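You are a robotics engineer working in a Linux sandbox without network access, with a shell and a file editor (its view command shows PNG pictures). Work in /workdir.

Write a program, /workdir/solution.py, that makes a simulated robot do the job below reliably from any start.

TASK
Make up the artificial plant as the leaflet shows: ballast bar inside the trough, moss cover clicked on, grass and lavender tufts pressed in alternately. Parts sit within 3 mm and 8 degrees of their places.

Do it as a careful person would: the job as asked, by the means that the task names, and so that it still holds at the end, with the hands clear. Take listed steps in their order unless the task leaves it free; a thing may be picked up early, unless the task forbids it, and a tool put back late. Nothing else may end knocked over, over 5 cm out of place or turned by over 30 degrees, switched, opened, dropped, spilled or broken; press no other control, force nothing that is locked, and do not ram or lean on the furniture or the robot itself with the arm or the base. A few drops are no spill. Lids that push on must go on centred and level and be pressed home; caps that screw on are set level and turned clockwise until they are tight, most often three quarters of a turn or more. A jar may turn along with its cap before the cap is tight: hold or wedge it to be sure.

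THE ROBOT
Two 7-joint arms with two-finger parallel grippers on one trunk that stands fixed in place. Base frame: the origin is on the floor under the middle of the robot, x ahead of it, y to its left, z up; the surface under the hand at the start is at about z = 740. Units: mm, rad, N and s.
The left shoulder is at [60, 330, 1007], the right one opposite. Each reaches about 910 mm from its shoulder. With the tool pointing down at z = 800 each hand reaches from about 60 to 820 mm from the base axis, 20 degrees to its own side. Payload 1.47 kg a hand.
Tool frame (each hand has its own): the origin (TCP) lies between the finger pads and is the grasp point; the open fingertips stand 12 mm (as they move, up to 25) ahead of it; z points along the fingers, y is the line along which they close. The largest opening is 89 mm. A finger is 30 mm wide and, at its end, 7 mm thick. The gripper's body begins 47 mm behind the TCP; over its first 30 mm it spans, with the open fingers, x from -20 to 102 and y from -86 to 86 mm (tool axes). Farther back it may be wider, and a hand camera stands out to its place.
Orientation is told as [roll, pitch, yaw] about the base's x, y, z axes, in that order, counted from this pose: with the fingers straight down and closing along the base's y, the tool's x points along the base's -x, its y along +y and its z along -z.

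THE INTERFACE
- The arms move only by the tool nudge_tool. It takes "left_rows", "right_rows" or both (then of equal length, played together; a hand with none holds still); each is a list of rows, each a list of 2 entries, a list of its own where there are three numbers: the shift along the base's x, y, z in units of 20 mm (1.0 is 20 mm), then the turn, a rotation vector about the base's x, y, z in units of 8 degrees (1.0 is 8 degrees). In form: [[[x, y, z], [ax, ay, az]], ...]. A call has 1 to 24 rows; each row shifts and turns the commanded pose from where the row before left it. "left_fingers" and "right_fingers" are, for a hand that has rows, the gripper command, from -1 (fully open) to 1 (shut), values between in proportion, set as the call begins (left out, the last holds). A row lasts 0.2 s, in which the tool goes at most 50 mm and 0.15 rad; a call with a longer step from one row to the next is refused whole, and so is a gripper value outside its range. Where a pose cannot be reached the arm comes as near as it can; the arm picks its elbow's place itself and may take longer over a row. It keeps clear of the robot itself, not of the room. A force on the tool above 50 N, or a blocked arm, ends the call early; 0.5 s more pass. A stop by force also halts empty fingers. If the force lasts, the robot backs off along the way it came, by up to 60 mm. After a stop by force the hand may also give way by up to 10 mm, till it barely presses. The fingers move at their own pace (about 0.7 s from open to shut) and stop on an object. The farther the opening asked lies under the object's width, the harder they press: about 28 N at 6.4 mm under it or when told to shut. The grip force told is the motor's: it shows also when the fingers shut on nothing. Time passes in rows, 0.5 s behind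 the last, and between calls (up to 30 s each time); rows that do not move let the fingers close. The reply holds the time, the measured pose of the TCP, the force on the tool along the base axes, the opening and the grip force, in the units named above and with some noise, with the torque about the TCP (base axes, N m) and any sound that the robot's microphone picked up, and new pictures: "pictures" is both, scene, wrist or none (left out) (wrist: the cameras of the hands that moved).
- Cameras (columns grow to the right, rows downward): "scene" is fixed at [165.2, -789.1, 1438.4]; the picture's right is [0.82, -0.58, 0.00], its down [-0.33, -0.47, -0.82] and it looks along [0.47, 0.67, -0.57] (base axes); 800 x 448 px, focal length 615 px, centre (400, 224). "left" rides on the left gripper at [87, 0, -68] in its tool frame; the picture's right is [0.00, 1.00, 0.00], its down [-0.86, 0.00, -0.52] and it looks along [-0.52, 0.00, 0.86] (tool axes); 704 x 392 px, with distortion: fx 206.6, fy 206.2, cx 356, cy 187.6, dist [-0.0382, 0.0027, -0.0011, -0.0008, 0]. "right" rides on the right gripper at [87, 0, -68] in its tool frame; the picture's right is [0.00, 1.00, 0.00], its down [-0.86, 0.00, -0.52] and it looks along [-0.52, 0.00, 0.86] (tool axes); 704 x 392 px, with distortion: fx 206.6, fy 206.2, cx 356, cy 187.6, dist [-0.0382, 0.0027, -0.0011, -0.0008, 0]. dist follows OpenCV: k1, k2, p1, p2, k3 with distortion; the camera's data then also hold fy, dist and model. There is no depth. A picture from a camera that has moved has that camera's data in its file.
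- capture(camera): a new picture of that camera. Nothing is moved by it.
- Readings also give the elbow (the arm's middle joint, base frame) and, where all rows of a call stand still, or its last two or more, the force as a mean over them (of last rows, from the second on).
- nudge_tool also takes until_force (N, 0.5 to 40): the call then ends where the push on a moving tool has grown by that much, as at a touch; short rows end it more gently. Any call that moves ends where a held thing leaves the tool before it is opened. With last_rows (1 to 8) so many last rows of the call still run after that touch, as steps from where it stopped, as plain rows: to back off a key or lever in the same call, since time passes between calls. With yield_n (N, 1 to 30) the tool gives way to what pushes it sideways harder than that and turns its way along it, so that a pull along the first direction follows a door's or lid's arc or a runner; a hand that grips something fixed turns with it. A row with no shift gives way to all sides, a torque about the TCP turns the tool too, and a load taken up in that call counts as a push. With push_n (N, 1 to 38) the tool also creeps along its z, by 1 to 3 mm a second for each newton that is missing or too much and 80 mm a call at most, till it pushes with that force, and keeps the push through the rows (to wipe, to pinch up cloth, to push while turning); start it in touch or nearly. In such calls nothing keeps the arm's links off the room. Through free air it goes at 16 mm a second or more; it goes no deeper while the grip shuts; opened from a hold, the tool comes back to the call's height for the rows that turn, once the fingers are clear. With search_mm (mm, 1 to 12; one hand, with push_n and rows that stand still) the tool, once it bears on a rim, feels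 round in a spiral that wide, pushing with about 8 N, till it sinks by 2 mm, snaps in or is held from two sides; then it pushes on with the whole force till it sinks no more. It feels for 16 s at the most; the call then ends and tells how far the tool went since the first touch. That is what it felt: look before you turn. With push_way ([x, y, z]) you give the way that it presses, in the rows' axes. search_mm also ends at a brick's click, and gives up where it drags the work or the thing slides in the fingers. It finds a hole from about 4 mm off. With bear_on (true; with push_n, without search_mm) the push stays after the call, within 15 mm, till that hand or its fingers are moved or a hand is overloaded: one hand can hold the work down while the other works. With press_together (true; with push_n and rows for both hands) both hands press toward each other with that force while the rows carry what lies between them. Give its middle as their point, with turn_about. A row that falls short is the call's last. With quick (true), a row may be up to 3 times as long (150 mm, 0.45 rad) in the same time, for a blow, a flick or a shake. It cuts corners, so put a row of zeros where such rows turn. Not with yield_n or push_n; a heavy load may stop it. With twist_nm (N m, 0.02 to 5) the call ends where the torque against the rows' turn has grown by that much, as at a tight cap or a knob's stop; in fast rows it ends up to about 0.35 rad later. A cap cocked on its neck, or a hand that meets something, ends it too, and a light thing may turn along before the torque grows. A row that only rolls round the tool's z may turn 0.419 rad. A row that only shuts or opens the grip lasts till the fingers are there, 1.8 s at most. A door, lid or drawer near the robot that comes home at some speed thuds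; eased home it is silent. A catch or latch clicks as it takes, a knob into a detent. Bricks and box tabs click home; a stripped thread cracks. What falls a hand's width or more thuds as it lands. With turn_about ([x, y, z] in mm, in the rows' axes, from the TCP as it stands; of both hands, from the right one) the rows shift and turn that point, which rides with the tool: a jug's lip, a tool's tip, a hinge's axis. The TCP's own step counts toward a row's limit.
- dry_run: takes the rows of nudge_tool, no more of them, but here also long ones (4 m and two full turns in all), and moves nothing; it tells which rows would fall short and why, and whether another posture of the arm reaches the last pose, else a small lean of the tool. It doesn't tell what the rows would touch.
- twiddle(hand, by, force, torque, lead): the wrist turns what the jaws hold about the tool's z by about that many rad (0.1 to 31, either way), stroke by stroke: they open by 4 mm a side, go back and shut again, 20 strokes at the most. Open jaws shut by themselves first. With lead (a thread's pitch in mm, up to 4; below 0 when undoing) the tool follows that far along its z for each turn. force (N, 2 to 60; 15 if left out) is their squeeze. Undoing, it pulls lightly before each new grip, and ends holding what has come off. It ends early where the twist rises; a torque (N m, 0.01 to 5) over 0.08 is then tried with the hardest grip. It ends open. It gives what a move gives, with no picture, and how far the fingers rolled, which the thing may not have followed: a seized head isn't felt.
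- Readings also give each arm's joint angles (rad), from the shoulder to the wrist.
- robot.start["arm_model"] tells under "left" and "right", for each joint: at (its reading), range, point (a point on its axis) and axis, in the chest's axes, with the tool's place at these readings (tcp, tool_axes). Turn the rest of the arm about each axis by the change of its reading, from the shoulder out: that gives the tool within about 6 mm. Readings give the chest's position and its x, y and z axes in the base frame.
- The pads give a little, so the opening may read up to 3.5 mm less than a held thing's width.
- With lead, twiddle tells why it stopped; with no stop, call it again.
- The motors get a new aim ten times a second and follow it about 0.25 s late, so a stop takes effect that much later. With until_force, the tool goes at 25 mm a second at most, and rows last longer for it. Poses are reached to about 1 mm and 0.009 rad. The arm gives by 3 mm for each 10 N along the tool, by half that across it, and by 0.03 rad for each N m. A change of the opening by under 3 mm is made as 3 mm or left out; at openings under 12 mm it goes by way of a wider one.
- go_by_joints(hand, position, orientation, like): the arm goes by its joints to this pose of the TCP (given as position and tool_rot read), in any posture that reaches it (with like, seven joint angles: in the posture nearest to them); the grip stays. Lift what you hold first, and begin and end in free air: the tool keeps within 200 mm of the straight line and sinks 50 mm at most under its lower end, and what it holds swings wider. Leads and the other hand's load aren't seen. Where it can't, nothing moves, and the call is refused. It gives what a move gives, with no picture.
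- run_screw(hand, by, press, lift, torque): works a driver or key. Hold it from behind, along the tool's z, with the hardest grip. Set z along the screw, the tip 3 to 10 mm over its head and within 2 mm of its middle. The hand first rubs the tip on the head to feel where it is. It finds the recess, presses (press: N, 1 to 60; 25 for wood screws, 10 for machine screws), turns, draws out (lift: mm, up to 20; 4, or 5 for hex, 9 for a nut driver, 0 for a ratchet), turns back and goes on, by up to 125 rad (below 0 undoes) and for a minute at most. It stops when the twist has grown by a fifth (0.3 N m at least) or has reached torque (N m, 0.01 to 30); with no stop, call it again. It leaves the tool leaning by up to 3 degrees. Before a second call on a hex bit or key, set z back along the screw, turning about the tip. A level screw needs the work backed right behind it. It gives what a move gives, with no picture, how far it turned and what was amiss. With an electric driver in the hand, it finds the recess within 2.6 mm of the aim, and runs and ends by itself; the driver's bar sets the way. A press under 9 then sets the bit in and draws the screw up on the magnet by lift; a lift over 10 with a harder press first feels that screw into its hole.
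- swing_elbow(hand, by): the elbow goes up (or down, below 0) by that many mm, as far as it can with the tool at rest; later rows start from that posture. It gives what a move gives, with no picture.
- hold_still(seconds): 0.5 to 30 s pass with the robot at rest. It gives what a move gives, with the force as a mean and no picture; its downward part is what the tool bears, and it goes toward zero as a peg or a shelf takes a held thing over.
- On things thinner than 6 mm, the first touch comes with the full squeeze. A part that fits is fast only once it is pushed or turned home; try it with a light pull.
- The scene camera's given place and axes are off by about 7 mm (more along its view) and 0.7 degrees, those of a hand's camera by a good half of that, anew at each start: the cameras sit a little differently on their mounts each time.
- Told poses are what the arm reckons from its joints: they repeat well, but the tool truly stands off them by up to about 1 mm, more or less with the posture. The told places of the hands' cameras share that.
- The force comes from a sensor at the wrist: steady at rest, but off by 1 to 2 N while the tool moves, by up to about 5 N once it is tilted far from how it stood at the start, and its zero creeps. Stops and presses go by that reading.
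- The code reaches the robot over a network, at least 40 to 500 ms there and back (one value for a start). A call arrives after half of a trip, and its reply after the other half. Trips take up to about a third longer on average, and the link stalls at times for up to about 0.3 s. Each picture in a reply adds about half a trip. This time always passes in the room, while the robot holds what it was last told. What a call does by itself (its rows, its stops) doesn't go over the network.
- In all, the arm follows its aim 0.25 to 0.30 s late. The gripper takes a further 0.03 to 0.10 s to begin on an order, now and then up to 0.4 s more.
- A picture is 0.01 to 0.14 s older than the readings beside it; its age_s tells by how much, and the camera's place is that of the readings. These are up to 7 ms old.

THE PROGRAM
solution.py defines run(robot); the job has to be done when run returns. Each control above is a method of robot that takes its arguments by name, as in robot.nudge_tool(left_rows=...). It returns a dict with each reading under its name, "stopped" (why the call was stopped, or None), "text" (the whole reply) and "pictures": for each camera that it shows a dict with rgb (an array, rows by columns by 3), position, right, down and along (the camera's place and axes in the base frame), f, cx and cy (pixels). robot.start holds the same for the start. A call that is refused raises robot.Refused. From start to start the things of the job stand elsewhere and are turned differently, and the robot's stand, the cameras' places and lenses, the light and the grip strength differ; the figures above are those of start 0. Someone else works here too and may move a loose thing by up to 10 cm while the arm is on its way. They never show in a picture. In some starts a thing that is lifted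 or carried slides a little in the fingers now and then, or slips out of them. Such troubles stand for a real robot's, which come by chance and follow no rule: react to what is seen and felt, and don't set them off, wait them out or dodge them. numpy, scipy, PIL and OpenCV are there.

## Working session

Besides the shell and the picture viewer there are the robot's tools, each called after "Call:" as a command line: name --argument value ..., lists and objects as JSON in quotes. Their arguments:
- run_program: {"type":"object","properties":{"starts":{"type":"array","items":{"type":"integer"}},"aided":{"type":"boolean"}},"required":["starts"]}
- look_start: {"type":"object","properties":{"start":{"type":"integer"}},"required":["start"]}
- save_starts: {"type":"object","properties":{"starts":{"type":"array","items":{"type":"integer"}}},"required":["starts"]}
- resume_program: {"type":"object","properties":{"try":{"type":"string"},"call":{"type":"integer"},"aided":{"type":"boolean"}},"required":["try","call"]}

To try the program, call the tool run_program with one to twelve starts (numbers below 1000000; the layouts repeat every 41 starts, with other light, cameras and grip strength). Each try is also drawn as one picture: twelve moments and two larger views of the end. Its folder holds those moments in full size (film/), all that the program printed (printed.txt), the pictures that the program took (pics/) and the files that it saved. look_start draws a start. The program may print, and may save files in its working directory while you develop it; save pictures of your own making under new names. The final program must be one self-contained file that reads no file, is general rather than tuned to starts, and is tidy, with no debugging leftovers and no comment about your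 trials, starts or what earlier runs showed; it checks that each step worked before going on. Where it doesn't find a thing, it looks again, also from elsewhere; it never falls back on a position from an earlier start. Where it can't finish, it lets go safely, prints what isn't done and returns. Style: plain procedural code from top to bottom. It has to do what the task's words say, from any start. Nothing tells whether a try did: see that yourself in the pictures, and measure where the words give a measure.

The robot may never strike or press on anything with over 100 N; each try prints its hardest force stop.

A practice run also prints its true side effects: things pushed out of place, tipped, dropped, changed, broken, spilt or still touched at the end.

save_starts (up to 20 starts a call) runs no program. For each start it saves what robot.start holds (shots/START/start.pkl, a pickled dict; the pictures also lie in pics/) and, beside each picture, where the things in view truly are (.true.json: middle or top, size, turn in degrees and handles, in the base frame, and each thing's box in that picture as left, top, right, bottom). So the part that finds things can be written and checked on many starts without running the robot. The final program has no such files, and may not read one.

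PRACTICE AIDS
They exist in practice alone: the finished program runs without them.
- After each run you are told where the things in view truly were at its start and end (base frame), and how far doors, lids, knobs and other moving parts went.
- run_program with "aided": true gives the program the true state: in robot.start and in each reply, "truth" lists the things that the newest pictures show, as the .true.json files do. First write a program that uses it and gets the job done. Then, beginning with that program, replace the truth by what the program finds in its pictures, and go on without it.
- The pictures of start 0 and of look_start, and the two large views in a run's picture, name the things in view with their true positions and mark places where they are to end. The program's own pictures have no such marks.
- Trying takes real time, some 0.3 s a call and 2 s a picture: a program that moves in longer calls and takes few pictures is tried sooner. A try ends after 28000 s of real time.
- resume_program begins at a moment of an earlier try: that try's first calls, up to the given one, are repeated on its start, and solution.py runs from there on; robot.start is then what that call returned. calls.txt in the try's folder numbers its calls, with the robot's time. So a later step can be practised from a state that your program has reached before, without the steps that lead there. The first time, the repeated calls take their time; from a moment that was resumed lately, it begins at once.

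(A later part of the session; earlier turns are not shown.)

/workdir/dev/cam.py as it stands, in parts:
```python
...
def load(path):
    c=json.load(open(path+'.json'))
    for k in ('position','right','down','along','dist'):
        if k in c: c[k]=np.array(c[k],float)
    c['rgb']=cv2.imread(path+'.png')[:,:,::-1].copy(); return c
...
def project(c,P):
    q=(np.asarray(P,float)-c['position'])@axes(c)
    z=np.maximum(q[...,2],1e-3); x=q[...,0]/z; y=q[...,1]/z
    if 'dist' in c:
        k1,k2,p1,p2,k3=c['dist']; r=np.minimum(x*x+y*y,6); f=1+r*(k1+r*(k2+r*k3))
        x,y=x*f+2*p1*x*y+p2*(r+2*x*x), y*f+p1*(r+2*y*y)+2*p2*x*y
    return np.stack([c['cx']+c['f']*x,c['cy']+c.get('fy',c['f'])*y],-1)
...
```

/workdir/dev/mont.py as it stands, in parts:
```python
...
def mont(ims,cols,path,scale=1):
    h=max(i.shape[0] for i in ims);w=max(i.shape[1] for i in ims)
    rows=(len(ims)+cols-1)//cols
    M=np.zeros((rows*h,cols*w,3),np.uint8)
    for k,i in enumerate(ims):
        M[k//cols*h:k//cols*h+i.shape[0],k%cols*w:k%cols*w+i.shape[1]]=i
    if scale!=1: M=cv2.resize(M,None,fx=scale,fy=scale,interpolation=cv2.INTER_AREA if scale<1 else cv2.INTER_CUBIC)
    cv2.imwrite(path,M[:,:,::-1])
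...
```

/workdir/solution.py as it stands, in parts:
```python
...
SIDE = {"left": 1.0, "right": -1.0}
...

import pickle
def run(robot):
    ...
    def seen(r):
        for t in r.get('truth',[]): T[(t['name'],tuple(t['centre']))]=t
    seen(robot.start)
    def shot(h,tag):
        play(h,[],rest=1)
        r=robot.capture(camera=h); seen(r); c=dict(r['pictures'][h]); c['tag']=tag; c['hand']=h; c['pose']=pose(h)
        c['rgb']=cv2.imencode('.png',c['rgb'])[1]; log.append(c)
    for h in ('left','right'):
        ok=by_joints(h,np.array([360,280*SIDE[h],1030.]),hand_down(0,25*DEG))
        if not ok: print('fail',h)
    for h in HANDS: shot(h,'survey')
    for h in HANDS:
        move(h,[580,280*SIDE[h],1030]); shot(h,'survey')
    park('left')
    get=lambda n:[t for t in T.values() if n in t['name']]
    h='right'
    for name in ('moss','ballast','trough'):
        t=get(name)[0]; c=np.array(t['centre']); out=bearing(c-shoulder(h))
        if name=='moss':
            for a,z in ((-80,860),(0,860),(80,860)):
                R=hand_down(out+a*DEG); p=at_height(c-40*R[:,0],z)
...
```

View /workdir/start0/pics/000_scene.png

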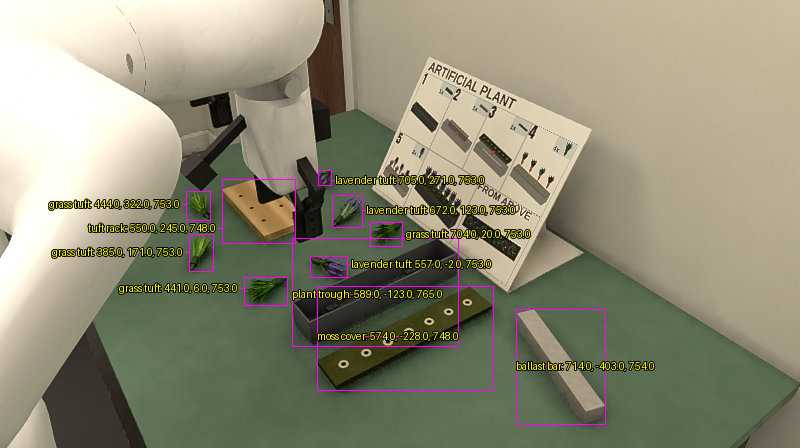

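View /workdir/dev/m_scene.png

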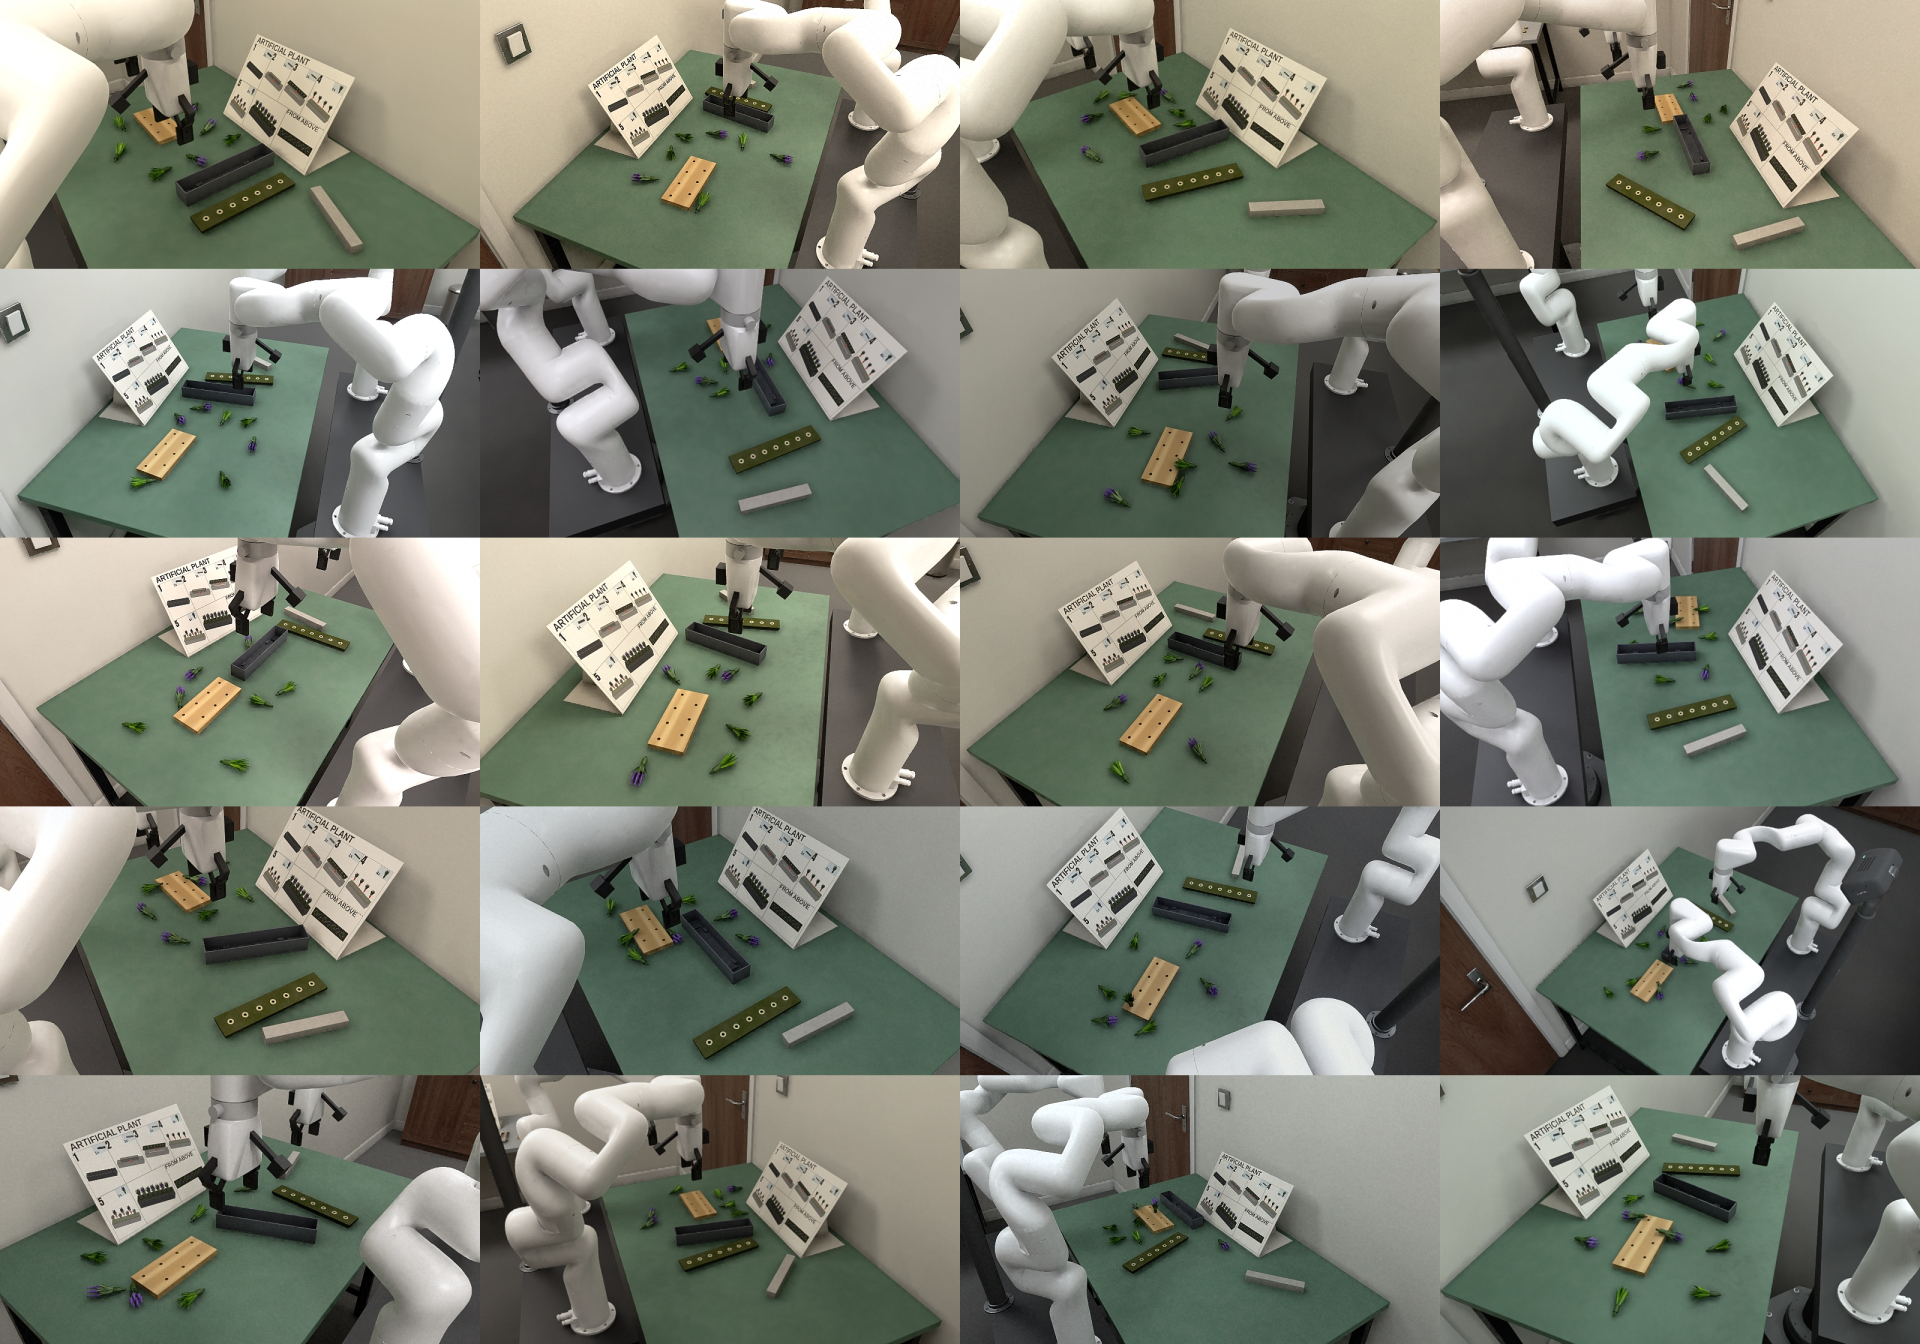

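View /workdir/dev/a.png

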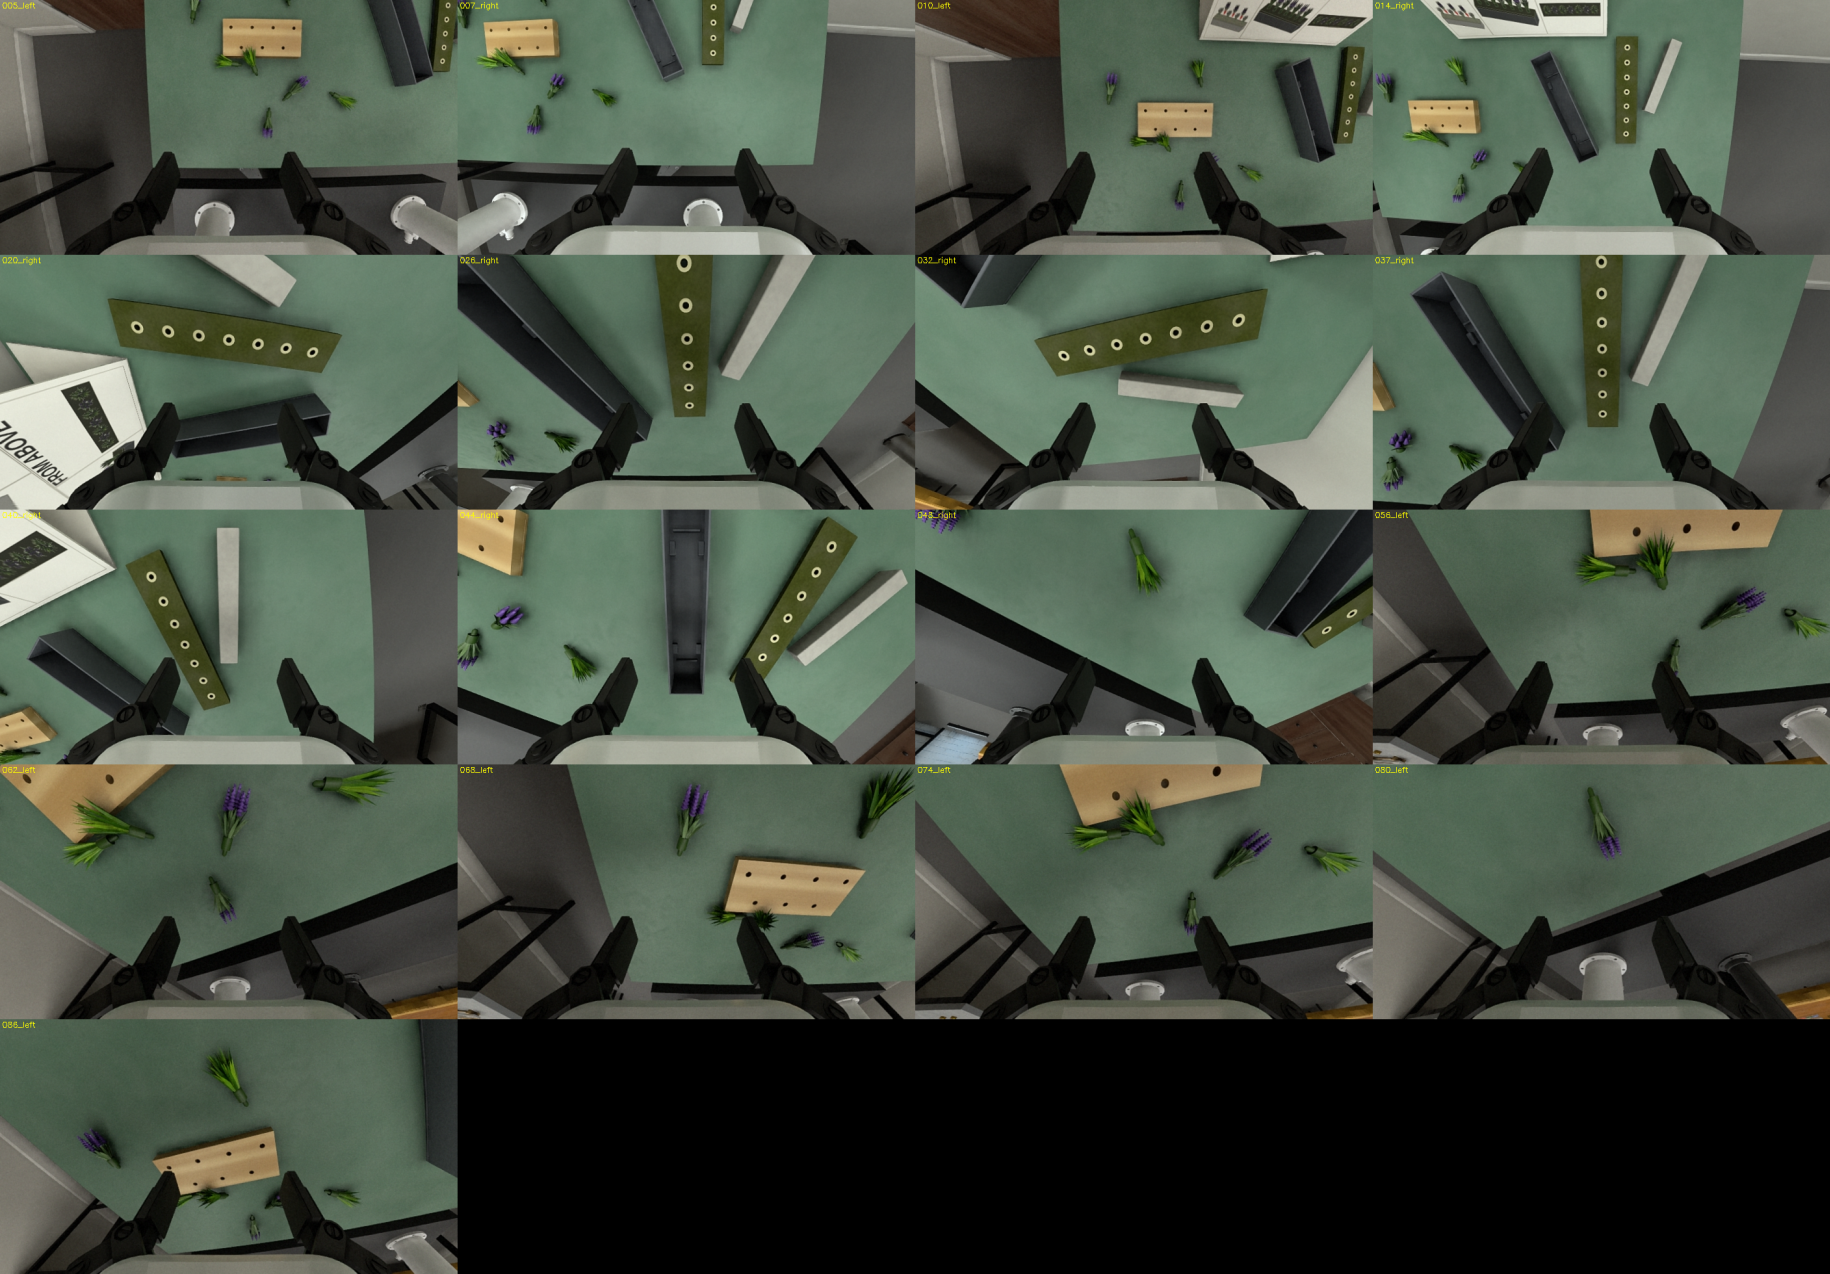

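```bash
cd /workdir && python3 - <<'E'
s=open('solution.py').read()
s=s.replace("np.array([360,280*SIDE[h],1030.])","np.array([410,280*SIDE[h],1030.])").replace("[580,280*SIDE[h],1030]","[590,280*SIDE[h],1030]")
open('solution.py','w').write(s)
open('dev/collect.py','w').write(s[s.index('import pickle'):])
E
python3 - <<'E'
import pickle,cv2,numpy as np,sys
sys.path.insert(0,'/workdir/dev')
from cam import *; from mont import mont
ims=[]
for r in ('014_start43','014_start47'):
    D=pickle.load(open(f'/workdir/runs/{r}/data.pkl','rb'))
    for c in D['log']:
        if c['tag']!='tuft': continue
        c['rgb']=cv2.imdecode(c['rgb'],1)
        for k in ('position','right','down','along','dist'): c[k]=np.array(c[k],float)
        u=project(c,c['target']['centre']).astype(int)
        im=cv2.copyMakeBorder(c['rgb'],100,100,100,100,0)[u[1]+30:u[1]+170,u[0]+30:u[0]+170]
        ims.append(im)
mont(ims,5,'/workdir/dev/a.png',2.6)
E
```

```text
(no output)
```

View /workdir/dev/a.png

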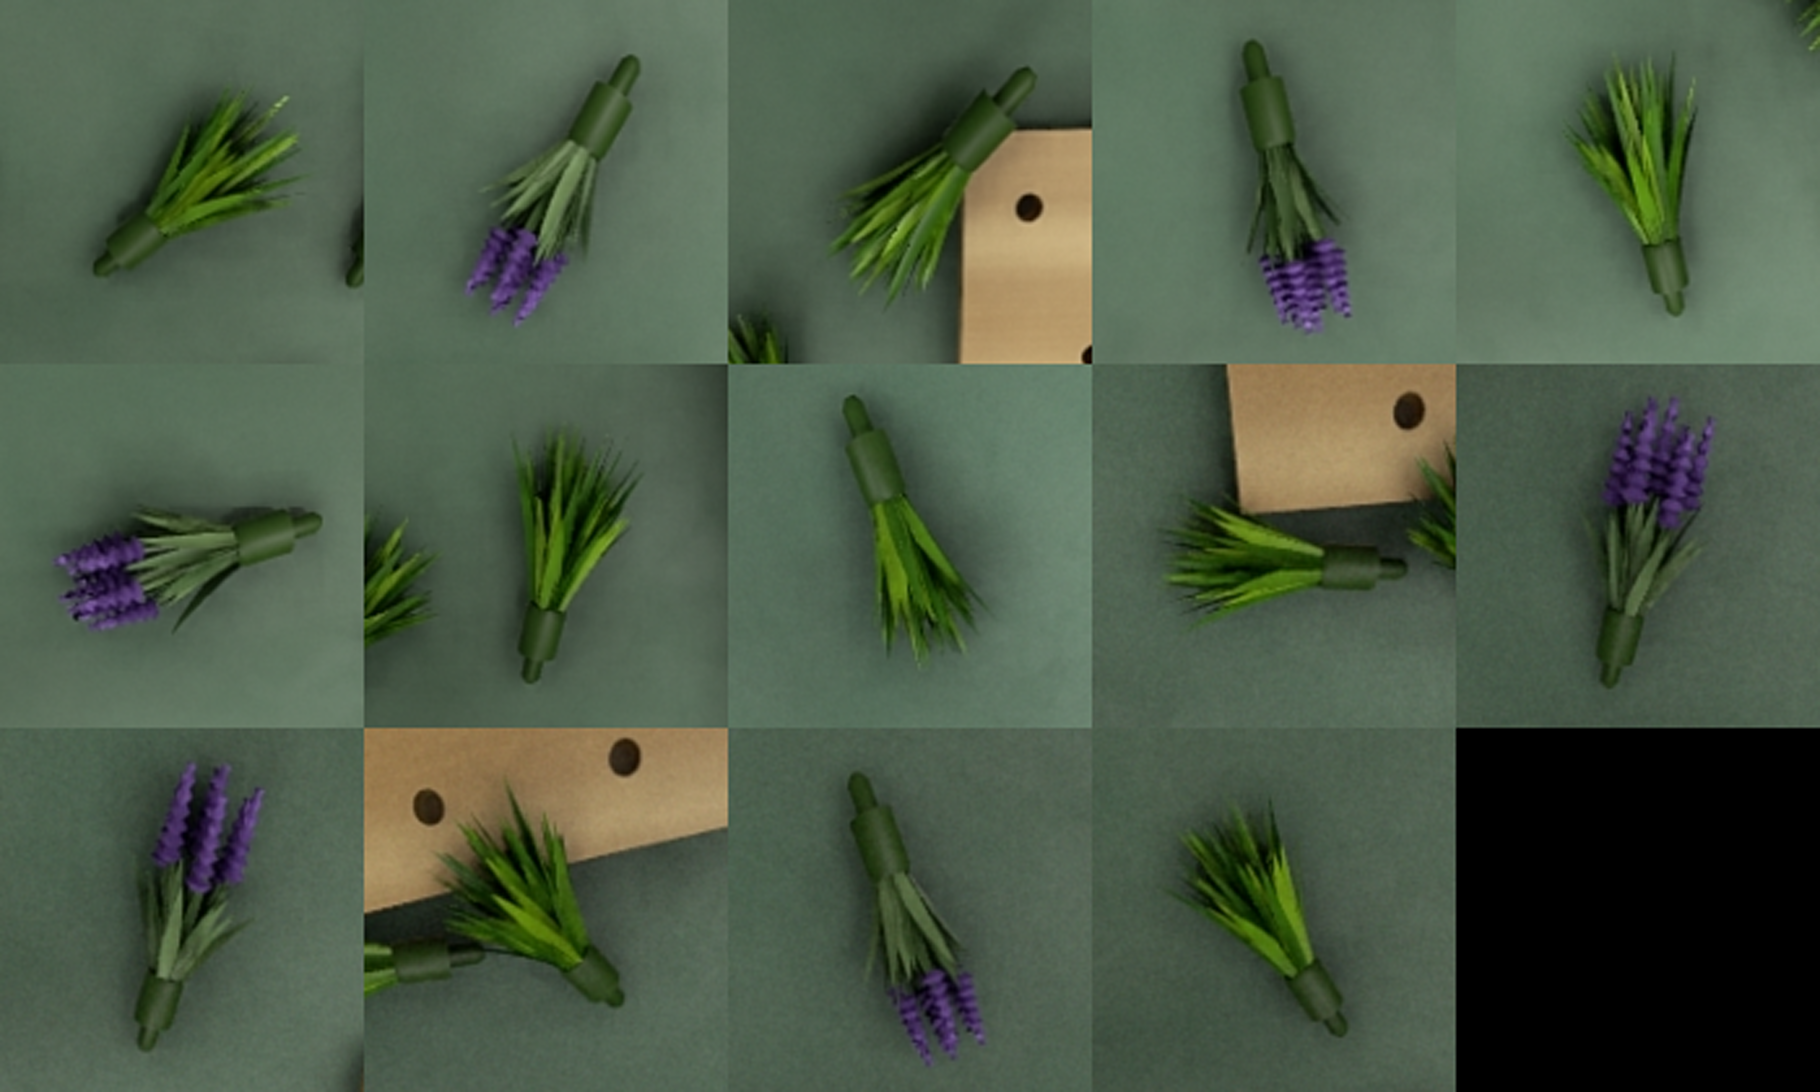

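Call:
run_program --starts '[41,42,44,45,46,49,53,54,55,56,57,59]' --aided true

```text
start 41: the program ran to its end; ended at 97 s after 75 calls; force stops 0; side effects: none; picture: runs/015_start41/film.png
truly, at the start (base frame, mm): plant trough middle [589.0, -123.0, 765.0], turned 0.0 degrees; ballast bar middle [714.0, -403.0, 754.0], turned -108.0 degrees; moss cover middle [574.0, -228.0, 748.0], turned -1.0 degrees; grass tuft middle [444.0, 322.0, 753.0], turned -173.0 degrees; lavender tuft middle [557.0, -2.0, 753.0], turned 3.0 degrees; grass tuft middle [441.0, 6.0, 753.0], turned -74.0 degrees; lavender tuft middle [672.0, 123.0, 753.0], turned 113.0 degrees; grass tuft middle [704.0, 20.0, 753.0], turned -71.0 degrees; lavender tuft middle [705.0, 271.0, 753.0], turned -50.0 degrees; grass tuft middle [385.0, 171.0, 753.0], turned 137.0 degrees; tuft rack middle [550.0, 245.0, 748.0], turned -90.0 degrees
truly, at the end (base frame, mm): plant trough middle [589.0, -123.0, 765.0], turned 0.0 degrees; ballast bar middle [714.0, -403.0, 754.0], turned -108.0 degrees; moss cover middle [574.0, -228.0, 748.0], turned -1.0 degrees; grass tuft middle [444.0, 322.0, 753.0], turned -173.0 degrees; lavender tuft middle [557.0, -2.0, 753.0], turned 3.0 degrees; grass tuft middle [441.0, 6.0, 753.0], turned -74.0 degrees; lavender tuft middle [705.0, 271.0, 753.0], turned -50.0 degrees; grass tuft middle [385.0, 171.0, 753.0], turned 137.0 degrees; tuft rack middle [550.0, 245.0, 748.0], turned -90.0 degrees
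truly, parts that move: light switch rocker turns from -7 (shut) to 7 (open) degrees: 7 at the start, 7 to 7 on the way, 7 at the end
True True True True True True True True True True True True True [-0.113, -0.372, -0.26, 2.272, -0.099, 1.229, -0.325] [-0.031, -0.375, -0.33, 2.267, -0.129, 1.234, -0.298]

start 42: the program ran to its end; ended at 106 s after 75 calls; force stops 0; side effects: none; picture: runs/015_start42/film.png
truly, at the start (base frame, mm): plant trough middle [534.0, -152.0, 765.0], turned -8.0 degrees; ballast bar middle [638.0, -423.0, 754.0], turned 162.0 degrees; moss cover middle [573.0, -263.0, 748.0], turned 174.0 degrees; grass tuft middle [477.0, 309.0, 753.0], turned -13.0 degrees; lavender tuft middle [565.0, -14.0, 753.0], turned -89.0 degrees; grass tuft middle [670.0, 50.0, 753.0], turned -88.0 degrees; lavender tuft middle [690.0, 292.0, 753.0], turned 117.0 degrees; grass tuft middle [460.0, -10.0, 753.0], turned 19.0 degrees; lavender tuft middle [306.0, 22.0, 753.0], turned -105.0 degrees; grass tuft middle [673.0, 146.0, 753.0], turned -151.0 degrees; tuft rack middle [550.0, 245.0, 748.0], turned -90.0 degrees; leaflet middle [858.0, 2.0, 873.0], turned -91.0 degrees
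truly, at the end (base frame, mm): plant trough middle [581.0, -108.0, 765.0], turned -9.0 degrees; ballast bar middle [638.0, -423.0, 754.0], turned 162.0 degrees; moss cover middle [573.0, -263.0, 748.0], turned 174.0 degrees; grass tuft middle [477.0, 309.0, 753.0], turned -13.0 degrees; lavender tuft middle [565.0, -14.0, 753.0], turned -89.0 degrees; grass tuft middle [670.0, 50.0, 753.0], turned -88.0 degrees; lavender tuft middle [690.0, 292.0, 753.0], turned 117.0 degrees; grass tuft middle [460.0, -10.0, 753.0], turned 19.0 degrees; lavender tuft middle [306.0, 22.0, 753.0], turned -105.0 degrees; grass tuft middle [673.0, 146.0, 753.0], turned -151.0 degrees; tuft rack middle [550.0, 245.0, 748.0], turned -90.0 degrees
True True True True True True True True True True True True True [-0.195, -0.363, -0.199, 2.271, -0.068, 1.229, -0.358] [-0.065, -0.374, -0.302, 2.269, -0.115, 1.236, -0.311]

start 44: the program ran to its end; ended at 124 s after 75 calls; force stops 0; side effects: none; picture: runs/015_start44/film.png
truly, at the start (base frame, mm): plant trough middle [619.0, 26.0, 765.0], turned -91.0 degrees; ballast bar middle [717.0, -388.0, 754.0], turned 3.0 degrees; moss cover middle [427.0, -192.0, 748.0], turned -49.0 degrees; grass tuft middle [833.0, 227.0, 753.0], turned -27.0 degrees; lavender tuft middle [461.0, 11.0, 753.0], turned -80.0 degrees; grass tuft middle [497.0, 155.0, 753.0], turned -91.0 degrees; lavender tuft middle [726.0, 475.0, 753.0], turned 85.0 degrees; grass tuft middle [742.0, 176.0, 753.0], turned -35.0 degrees; lavender tuft middle [732.0, 363.0, 753.0], turned -9.0 degrees; grass tuft middle [528.0, 442.0, 753.0], turned -42.0 degrees; tuft rack middle [600.0, 295.0, 748.0], turned -90.0 degrees
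truly, at the end (base frame, mm): plant trough middle [619.0, 26.0, 765.0], turned -91.0 degrees; ballast bar middle [717.0, -388.0, 754.0], turned 3.0 degrees; moss cover middle [427.0, -192.0, 748.0], turned -49.0 degrees; grass tuft middle [833.0, 227.0, 753.0], turned -27.0 degrees; lavender tuft middle [461.0, 11.0, 753.0], turned -80.0 degrees; grass tuft middle [497.0, 155.0, 753.0], turned -91.0 degrees; grass tuft middle [742.0, 176.0, 753.0], turned -35.0 degrees; grass tuft middle [528.0, 442.0, 753.0], turned -42.0 degrees; tuft rack middle [600.0, 295.0, 748.0], turned -90.0 degrees
True True True True True True True True True True True True True [-0.038, -0.374, -0.325, 2.267, -0.124, 1.232, -0.304] [-0.648, -0.365, 0.199, 2.274, 0.079, 1.225, -0.483]

start 45: the program ran to its end; ended at 98 s after 74 calls; force stops 0; side effects: none; picture: runs/015_start45/film.png
truly, at the start (base frame, mm): plant trough middle [616.0, -120.0, 765.0], turned 5.0 degrees; ballast bar middle [555.0, -430.0, 754.0], turned 152.0 degrees; moss cover middle [573.0, -264.0, 748.0], turned 11.0 degrees; grass tuft middle [458.0, 4.0, 753.0], turned 145.0 degrees; lavender tuft middle [709.0, 58.0, 753.0], turned -128.0 degrees; grass tuft middle [453.0, 294.0, 753.0], turned -145.0 degrees; lavender tuft middle [410.0, 112.0, 753.0], turned 177.0 degrees; grass tuft middle [547.0, 5.0, 753.0], turned -3.0 degrees; lavender tuft middle [654.0, -23.0, 753.0], turned -76.0 degrees; grass tuft middle [693.0, 377.0, 753.0], turned -57.0 degrees
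truly, at the end (base frame, mm): plant trough middle [616.0, -120.0, 765.0], turned 5.0 degrees; ballast bar middle [555.0, -430.0, 754.0], turned 152.0 degrees; moss cover middle [573.0, -264.0, 748.0], turned 11.0 degrees; grass tuft middle [458.0, 4.0, 753.0], turned 145.0 degrees; lavender tuft middle [709.0, 58.0, 753.0], turned -128.0 degrees; grass tuft middle [453.0, 294.0, 753.0], turned -145.0 degrees; lavender tuft middle [410.0, 112.0, 753.0], turned 177.0 degrees; grass tuft middle [547.0, 5.0, 753.0], turned -3.0 degrees; lavender tuft middle [654.0, -23.0, 753.0], turned -76.0 degrees; grass tuft middle [693.0, 377.0, 753.0], turned -57.0 degrees; tuft rack middle [671.0, 237.0, 748.0], turned -98.0 degrees
True True True True True True True True True True True True True [-0.211, -0.363, -0.178, 2.274, -0.066, 1.22, -0.354] [-0.456, -0.351, 0.035, 2.267, 0.012, 1.23, -0.428]

start 46: the program ran to its end; ended at 103 s after 74 calls; force stops 0; side effects: none; picture: runs/015_start46/film.png
truly, at the start (base frame, mm): plant trough middle [591.0, -148.0, 765.0], turned -91.0 degrees; ballast bar middle [451.0, -555.0, 754.0], turned -6.0 degrees; moss cover middle [524.0, -414.0, 748.0], turned -176.0 degrees; grass tuft middle [627.0, 205.0, 761.0], turned 67.0 degrees; lavender tuft middle [406.0, -77.0, 753.0], turned -120.0 degrees; grass tuft middle [497.0, -16.0, 753.0], turned 172.0 degrees; lavender tuft middle [680.0, -47.0, 753.0], turned -30.0 degrees; grass tuft middle [335.0, 25.0, 753.0], turned 91.0 degrees; lavender tuft middle [743.0, 141.0, 753.0], turned -59.0 degrees; grass tuft middle [440.0, -146.0, 753.0], turned 92.0 degrees; tuft rack middle [565.0, 164.0, 748.0], turned -91.0 degrees; leaflet middle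 [847.0, -170.0, 873.0], turned -92.0 degrees
truly, at the end (base frame, mm): plant trough middle [591.0, -148.0, 765.0], turned -91.0 degrees; ballast bar middle [451.0, -555.0, 754.0], turned -6.0 degrees; moss cover middle [524.0, -414.0, 748.0], turned -176.0 degrees; grass tuft middle [627.0, 205.0, 761.0], turned 67.0 degrees; lavender tuft middle [406.0, -77.0, 753.0], turned -120.0 degrees; grass tuft middle [497.0, -16.0, 753.0], turned 172.0 degrees; lavender tuft middle [680.0, -47.0, 753.0], turned -30.0 degrees; grass tuft middle [335.0, 25.0, 753.0], turned 91.0 degrees; lavender tuft middle [743.0, 141.0, 753.0], turned -59.0 degrees; grass tuft middle [440.0, -146.0, 753.0], turned 92.0 degrees; tuft rack middle [565.0, 164.0, 748.0], turned -91.0 degrees
truly, parts that move: light switch rocker turns from -7 (shut) to 7 (open) degrees: 7 at the start, 7 to 7 on the way, 7 at the end
True True True True True True True True True True True True True [-0.159, -0.368, -0.223, 2.276, -0.086, 1.225, -0.342] [-0.143, -0.374, -0.236, 2.278, -0.091, 1.225, -0.333]

start 49: the program ran to its end; ended at 118 s after 74 calls; force stops 0; side effects: none; picture: runs/015_start49/film.png
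truly, at the start (base frame, mm): plant trough middle [553.0, -51.0, 765.0], turned -89.0 degrees; ballast bar middle [536.0, -361.0, 754.0], turned -9.0 degrees; moss cover middle [459.0, -274.0, 748.0], turned -178.0 degrees; grass tuft middle [386.0, 50.0, 753.0], turned -19.0 degrees; lavender tuft middle [625.0, -74.0, 753.0], turned 37.0 degrees; grass tuft middle [426.0, 149.0, 753.0], turned 97.0 degrees; lavender tuft middle [681.0, 168.0, 753.0], turned -177.0 degrees; grass tuft middle [663.0, 440.0, 753.0], turned -70.0 degrees; lavender tuft middle [636.0, 283.0, 753.0], turned -104.0 degrees; grass tuft middle [355.0, 365.0, 753.0], turned -67.0 degrees; tuft rack middle [550.0, 245.0, 748.0], turned -90.0 degrees; leaflet middle [833.0, -107.0, 873.0], turned -98.0 degrees
truly, at the end (base frame, mm): plant trough middle [553.0, -51.0, 765.0], turned -89.0 degrees; ballast bar middle [536.0, -361.0, 754.0], turned -9.0 degrees; moss cover middle [459.0, -274.0, 748.0], turned -178.0 degrees; grass tuft middle [386.0, 50.0, 753.0], turned -19.0 degrees; lavender tuft middle [625.0, -74.0, 753.0], turned 37.0 degrees; grass tuft middle [426.0, 149.0, 753.0], turned 97.0 degrees; grass tuft middle [663.0, 440.0, 753.0], turned -70.0 degrees; lavender tuft middle [636.0, 283.0, 753.0], turned -104.0 degrees; grass tuft middle [355.0, 365.0, 753.0], turned -67.0 degrees; tuft rack middle [550.0, 245.0, 748.0], turned -90.0 degrees
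truly, parts that move: light switch rocker turns from -7 (shut) to 7 (open) degrees: 7 at the start, 7 to 7 on the way, 7 at the end
True True True True True True True True True True True True True [-0.105, -0.372, -0.271, 2.271, -0.099, 1.232, -0.321] [-0.038, -0.374, -0.325, 2.267, -0.119, 1.23, -0.304]

start 53: the program ran to its end; ended at 109 s after 75 calls; force stops 0; side effects: none; picture: runs/015_start53/film.png
truly, at the start (base frame, mm): plant trough middle [601.0, -91.0, 765.0], turned -19.0 degrees; ballast bar middle [558.0, -372.0, 754.0], turned -17.0 degrees; moss cover middle [534.0, -276.0, 748.0], turned -1.0 degrees; grass tuft middle [551.0, 110.0, 753.0], turned 115.0 degrees; lavender tuft middle [596.0, 297.0, 760.0], turned 54.0 degrees; grass tuft middle [705.0, 141.0, 753.0], turned -162.0 degrees; lavender tuft middle [419.0, 55.0, 753.0], turned -139.0 degrees; grass tuft middle [728.0, 372.0, 753.0], turned -116.0 degrees; lavender tuft middle [391.0, 216.0, 753.0], turned -159.0 degrees; grass tuft middle [447.0, 329.0, 758.0], turned -95.0 degrees
truly, at the end (base frame, mm): plant trough middle [601.0, -91.0, 765.0], turned -19.0 degrees; ballast bar middle [558.0, -372.0, 754.0], turned -17.0 degrees; moss cover middle [534.0, -276.0, 748.0], turned -1.0 degrees; grass tuft middle [551.0, 110.0, 753.0], turned 115.0 degrees; grass tuft middle [705.0, 141.0, 753.0], turned -162.0 degrees; lavender tuft middle [419.0, 55.0, 753.0], turned -139.0 degrees; grass tuft middle [728.0, 372.0, 753.0], turned -116.0 degrees; lavender tuft middle [391.0, 216.0, 753.0], turned -159.0 degrees; grass tuft middle [447.0, 329.0, 758.0], turned -95.0 degrees; tuft rack middle [536.0, 268.0, 748.0], turned -83.0 degrees
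truly, parts that move: light switch rocker turns from -7 (shut) to 7 (open) degrees: 7 at the start, 7 to 7 on the way, 7 at the end
True True True True True True True True True True True True True [-0.122, -0.37, -0.257, 2.271, -0.096, 1.23, -0.33] [-0.195, -0.363, -0.188, 2.271, -0.072, 1.23, -0.346]

start 54: the program ran to its end; ended at 91 s after 74 calls; force stops 0; side effects: none; picture: runs/015_start54/film.png
truly, at the start (base frame, mm): plant trough middle [610.0, -80.0, 765.0], turned -90.0 degrees; ballast bar middle [680.0, -451.0, 754.0], turned 174.0 degrees; moss cover middle [546.0, -345.0, 748.0], turned 180.0 degrees; grass tuft middle [421.0, 275.0, 753.0], turned 153.0 degrees; lavender tuft middle [723.0, 17.0, 753.0], turned 74.0 degrees; grass tuft middle [401.0, 10.0, 753.0], turned -172.0 degrees; lavender tuft middle [717.0, -109.0, 753.0], turned 17.0 degrees; grass tuft middle [657.0, 164.0, 753.0], turned 52.0 degrees; lavender tuft middle [536.0, 33.0, 753.0], turned 5.0 degrees; grass tuft middle [410.0, 92.0, 761.0], turned -79.0 degrees; tuft rack middle [475.0, 110.0, 748.0], turned -92.0 degrees
truly, at the end (base frame, mm): plant trough middle [610.0, -80.0, 765.0], turned -90.0 degrees; ballast bar middle [680.0, -451.0, 754.0], turned 174.0 degrees; moss cover middle [546.0, -345.0, 748.0], turned 180.0 degrees; grass tuft middle [421.0, 275.0, 753.0], turned 153.0 degrees; lavender tuft middle [723.0, 17.0, 753.0], turned 74.0 degrees; grass tuft middle [401.0, 10.0, 753.0], turned -172.0 degrees; lavender tuft middle [717.0, -109.0, 753.0], turned 17.0 degrees; grass tuft middle [657.0, 164.0, 753.0], turned 52.0 degrees; lavender tuft middle [536.0, 33.0, 753.0], turned 5.0 degrees; grass tuft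 middle [410.0, 92.0, 761.0], turned -79.0 degrees
True True True True True True True True True True True True True [-0.11, -0.368, -0.264, 2.271, -0.101, 1.229, -0.323] [-0.162, -0.368, -0.216, 2.272, -0.082, 1.225, -0.337]

start 55: the program ran to its end; ended at 84 s after 75 calls; force stops 0; side effects: none; picture: runs/015_start55/film.png
truly, at the start (base frame, mm): plant trough middle [610.0, -124.0, 765.0], turned -171.0 degrees; ballast bar middle [560.0, -479.0, 754.0], turned 100.0 degrees; moss cover middle [569.0, -290.0, 748.0], turned 9.0 degrees; grass tuft middle [626.0, 279.0, 790.0], turned 90.0 degrees; lavender tuft middle [434.0, 113.0, 753.0], turned -115.0 degrees; grass tuft middle [542.0, 322.0, 753.0], turned -29.0 degrees; lavender tuft middle [541.0, 3.0, 753.0], turned -13.0 degrees; grass tuft middle [723.0, 271.0, 753.0], turned -100.0 degrees; lavender tuft middle [676.0, 357.0, 753.0], turned -66.0 degrees; grass tuft middle [745.0, 62.0, 753.0], turned -155.0 degrees; tuft rack middle [600.0, 195.0, 748.0], turned -90.0 degrees
truly, at the end (base frame, mm): plant trough middle [610.0, -124.0, 765.0], turned -171.0 degrees; ballast bar middle [560.0, -479.0, 754.0], turned 100.0 degrees; moss cover middle [569.0, -290.0, 748.0], turned 9.0 degrees; grass tuft middle [626.0, 279.0, 790.0], turned 90.0 degrees; lavender tuft middle [434.0, 113.0, 753.0], turned -115.0 degrees; lavender tuft middle [541.0, 3.0, 753.0], turned -13.0 degrees; grass tuft middle [723.0, 271.0, 753.0], turned -100.0 degrees; lavender tuft middle [676.0, 357.0, 753.0], turned -66.0 degrees; grass tuft middle [745.0, 62.0, 753.0], turned -155.0 degrees; tuft rack middle [600.0, 195.0, 748.0], turned -90.0 degrees
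True True True True True True True True True True True True True [-0.164, -0.365, -0.216, 2.274, -0.08, 1.223, -0.335] [-0.344, -0.358, -0.065, 2.274, -0.026, 1.225, -0.394]

start 56: the program ran to its end; ended at 107 s after 74 calls; force stops 0; side effects: none; picture: runs/015_start56/film.png
truly, at the start (base frame, mm): plant trough middle [560.0, -30.0, 765.0], turned -90.0 degrees; ballast bar middle [512.0, -363.0, 754.0], turned -30.0 degrees; moss cover middle [536.0, -233.0, 748.0], turned -3.0 degrees; grass tuft middle [677.0, 405.0, 753.0], turned -109.0 degrees; lavender tuft middle [463.0, 63.0, 753.0], turned 117.0 degrees; grass tuft middle [458.0, -84.0, 753.0], turned 87.0 degrees; lavender tuft middle [677.0, -22.0, 753.0], turned -166.0 degrees; grass tuft middle [621.0, 297.0, 753.0], turned -53.0 degrees; lavender tuft middle [488.0, 273.0, 760.0], turned -124.0 degrees; grass tuft middle [705.0, 103.0, 753.0], turned -71.0 degrees; tuft rack middle [550.0, 245.0, 748.0], turned -90.0 degrees
truly, at the end (base frame, mm): plant trough middle [560.0, -30.0, 765.0], turned -90.0 degrees; ballast bar middle [512.0, -363.0, 754.0], turned -30.0 degrees; moss cover middle [536.0, -233.0, 748.0], turned -3.0 degrees; grass tuft middle [677.0, 405.0, 753.0], turned -109.0 degrees; lavender tuft middle [463.0, 63.0, 753.0], turned 117.0 degrees; grass tuft middle [458.0, -84.0, 753.0], turned 87.0 degrees; lavender tuft middle [677.0, -22.0, 753.0], turned -166.0 degrees; grass tuft middle [621.0, 297.0, 753.0], turned -53.0 degrees; lavender tuft middle [488.0, 273.0, 760.0], turned -124.0 degrees; grass tuft middle [705.0, 103.0, 753.0], turned -71.0 degrees; tuft rack middle [550.0, 245.0, 748.0], turned -90.0 degrees
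True True True True True True True True True True True True True [-0.133, -0.368, -0.243, 2.272, -0.094, 1.229, -0.33] [-0.3, -0.358, -0.101, 2.271, -0.037, 1.23, -0.382]

start 57: the program ran to its end; ended at 100 s after 74 calls; force stops 0; side effects: none; picture: runs/015_start57/film.png
truly, at the start (base frame, mm): plant trough middle [511.0, 68.0, 765.0], turned 23.0 degrees; ballast bar middle [673.0, -321.0, 754.0], turned -74.0 degrees; moss cover middle [464.0, -127.0, 748.0], turned 176.0 degrees; grass tuft middle [716.0, 140.0, 753.0], turned 10.0 degrees; lavender tuft middle [660.0, 513.0, 753.0], turned 142.0 degrees; grass tuft middle [713.0, 324.0, 753.0], turned -81.0 degrees; lavender tuft middle [697.0, -78.0, 753.0], turned -33.0 degrees; grass tuft middle [490.0, 404.0, 753.0], turned 180.0 degrees; lavender tuft middle [600.0, 477.0, 753.0], turned 28.0 degrees; grass tuft middle [788.0, 459.0, 753.0], turned -66.0 degrees; tuft rack middle [600.0, 345.0, 748.0], turned -90.0 degrees
truly, at the end (base frame, mm): plant trough middle [511.0, 68.0, 765.0], turned 23.0 degrees; ballast bar middle [673.0, -321.0, 754.0], turned -74.0 degrees; moss cover middle [464.0, -127.0, 748.0], turned 176.0 degrees; grass tuft middle [716.0, 140.0, 753.0], turned 10.0 degrees; lavender tuft middle [660.0, 513.0, 753.0], turned 142.0 degrees; grass tuft middle [713.0, 324.0, 753.0], turned -81.0 degrees; lavender tuft middle [697.0, -78.0, 753.0], turned -33.0 degrees; grass tuft middle [490.0, 404.0, 753.0], turned 180.0 degrees; lavender tuft middle [600.0, 477.0, 753.0], turned 28.0 degrees; grass tuft middle [788.0, 459.0, 753.0], turned -66.0 degrees; tuft rack middle [600.0, 345.0, 748.0], turned -90.0 degrees
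True True True True True True True True True True True True True [-0.154, -0.367, -0.227, 2.272, -0.084, 1.229, -0.342] [-0.648, -0.365, 0.204, 2.274, 0.073, 1.223, -0.48]

start 59: the program ran to its end; ended at 108 s after 74 calls; force stops 0; side effects: none; picture: runs/015_start59/film.png
truly, at the start (base frame, mm): plant trough middle [681.0, 178.0, 765.0], turned -89.0 degrees; ballast bar middle [715.0, -411.0, 754.0], turned 129.0 degrees; moss cover middle [453.0, -35.0, 748.0], turned 16.0 degrees; grass tuft middle [351.0, 121.0, 753.0], turned -84.0 degrees; lavender tuft middle [576.0, 223.0, 790.0], turned 137.0 degrees; grass tuft middle [427.0, 91.0, 753.0], turned 173.0 degrees; lavender tuft middle [696.0, -132.0, 753.0], turned -15.0 degrees; grass tuft middle [362.0, 216.0, 753.0], turned 32.0 degrees; lavender tuft middle [520.0, 310.0, 762.0], turned 172.0 degrees; grass tuft middle [480.0, 207.0, 753.0], turned -5.0 degrees; tuft rack middle [550.0, 195.0, 748.0], turned -90.0 degrees; leaflet middle [849.0, -53.0, 873.0], turned -87.0 degrees
truly, at the end (base frame, mm): plant trough middle [681.0, 178.0, 765.0], turned -89.0 degrees; ballast bar middle [715.0, -411.0, 754.0], turned 129.0 degrees; moss cover middle [453.0, -35.0, 748.0], turned 16.0 degrees; grass tuft middle [351.0, 121.0, 753.0], turned -84.0 degrees; lavender tuft middle [576.0, 223.0, 790.0], turned 137.0 degrees; grass tuft middle [427.0, 91.0, 753.0], turned 173.0 degrees; lavender tuft middle [696.0, -132.0, 753.0], turned -15.0 degrees; grass tuft middle [362.0, 216.0, 753.0], turned 32.0 degrees; lavender tuft middle [520.0, 310.0, 762.0], turned 172.0 degrees; grass tuft middle [480.0, 207.0, 753.0], turned -5.0 degrees; tuft rack middle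 [550.0, 195.0, 748.0], turned -90.0 degrees
True True True True True True True True True True True True True [-0.147, -0.361, -0.237, 2.269, -0.086, 1.225, -0.339] [-0.586, -0.363, 0.148, 2.274, 0.056, 1.229, -0.463]
```

```bash
cd /workdir && ls runs | tail -14 && cat > dev/data.py <<'E'
import pickle,cv2,numpy as np,glob,os
RUNS=sorted(glob.glob('/workdir/runs/01[45]_*'))
def load_run(r):
    D=pickle.load(open(f'{r}/data.pkl','rb'))
    for c in D['log']:
        c['rgb']=cv2.imdecode(c['rgb'],1)
        for k in ('position','right','down','along','dist'): c[k]=np.array(c[k],float)
    D['name']=os.path.basename(r)
    return D
E
python3 - <<'E'
import sys; sys.path.insert(0,'/workdir/dev')
from data import *; from mont import mont
ims=[]
for r in RUNS[2:]:
    D=load_run(r)
    ims+=[c['rgb'] for c in D['log'] if c['tag']=='survey'][2:]
mont(ims,4,'/workdir/dev/a.png',0.68)
print({k:v for k,v in D['log'][0].items() if k!='rgb'})
E
```

```text
014_start43
014_start47
015_start41
015_start42
015_start44
015_start45
015_start46
015_start49
015_start53
015_start54
015_start55
015_start56
015_start57
015_start59
{'position': array([ 459.9,  280.4, 1128.3]), 'right': array([-0.0019, -1.    , -0.0047]), 'down': array([-0.9942,  0.0013,  0.1071]), 'along': array([-0.1071,  0.0048, -0.9942]), 'f': 206.6, 'cx': 356.0, 'cy': 187.6, 'fy': 206.2, 'dist': array([-0.0382,  0.0027, -0.0011, -0.0008,  0.    ]), 'model': 'radial', 'age_s': 0.043, 'tag': 'survey', 'hand': 'left', 'pose': (array([ 410.1,  280.4, 1030.3]), array([[ 0.90686419, -0.00148557,  0.42142038],
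       [-0.00325806, -0.99998862,  0.00348599],
       [ 0.4214104 , -0.00453433, -0.90685871]]))}
```

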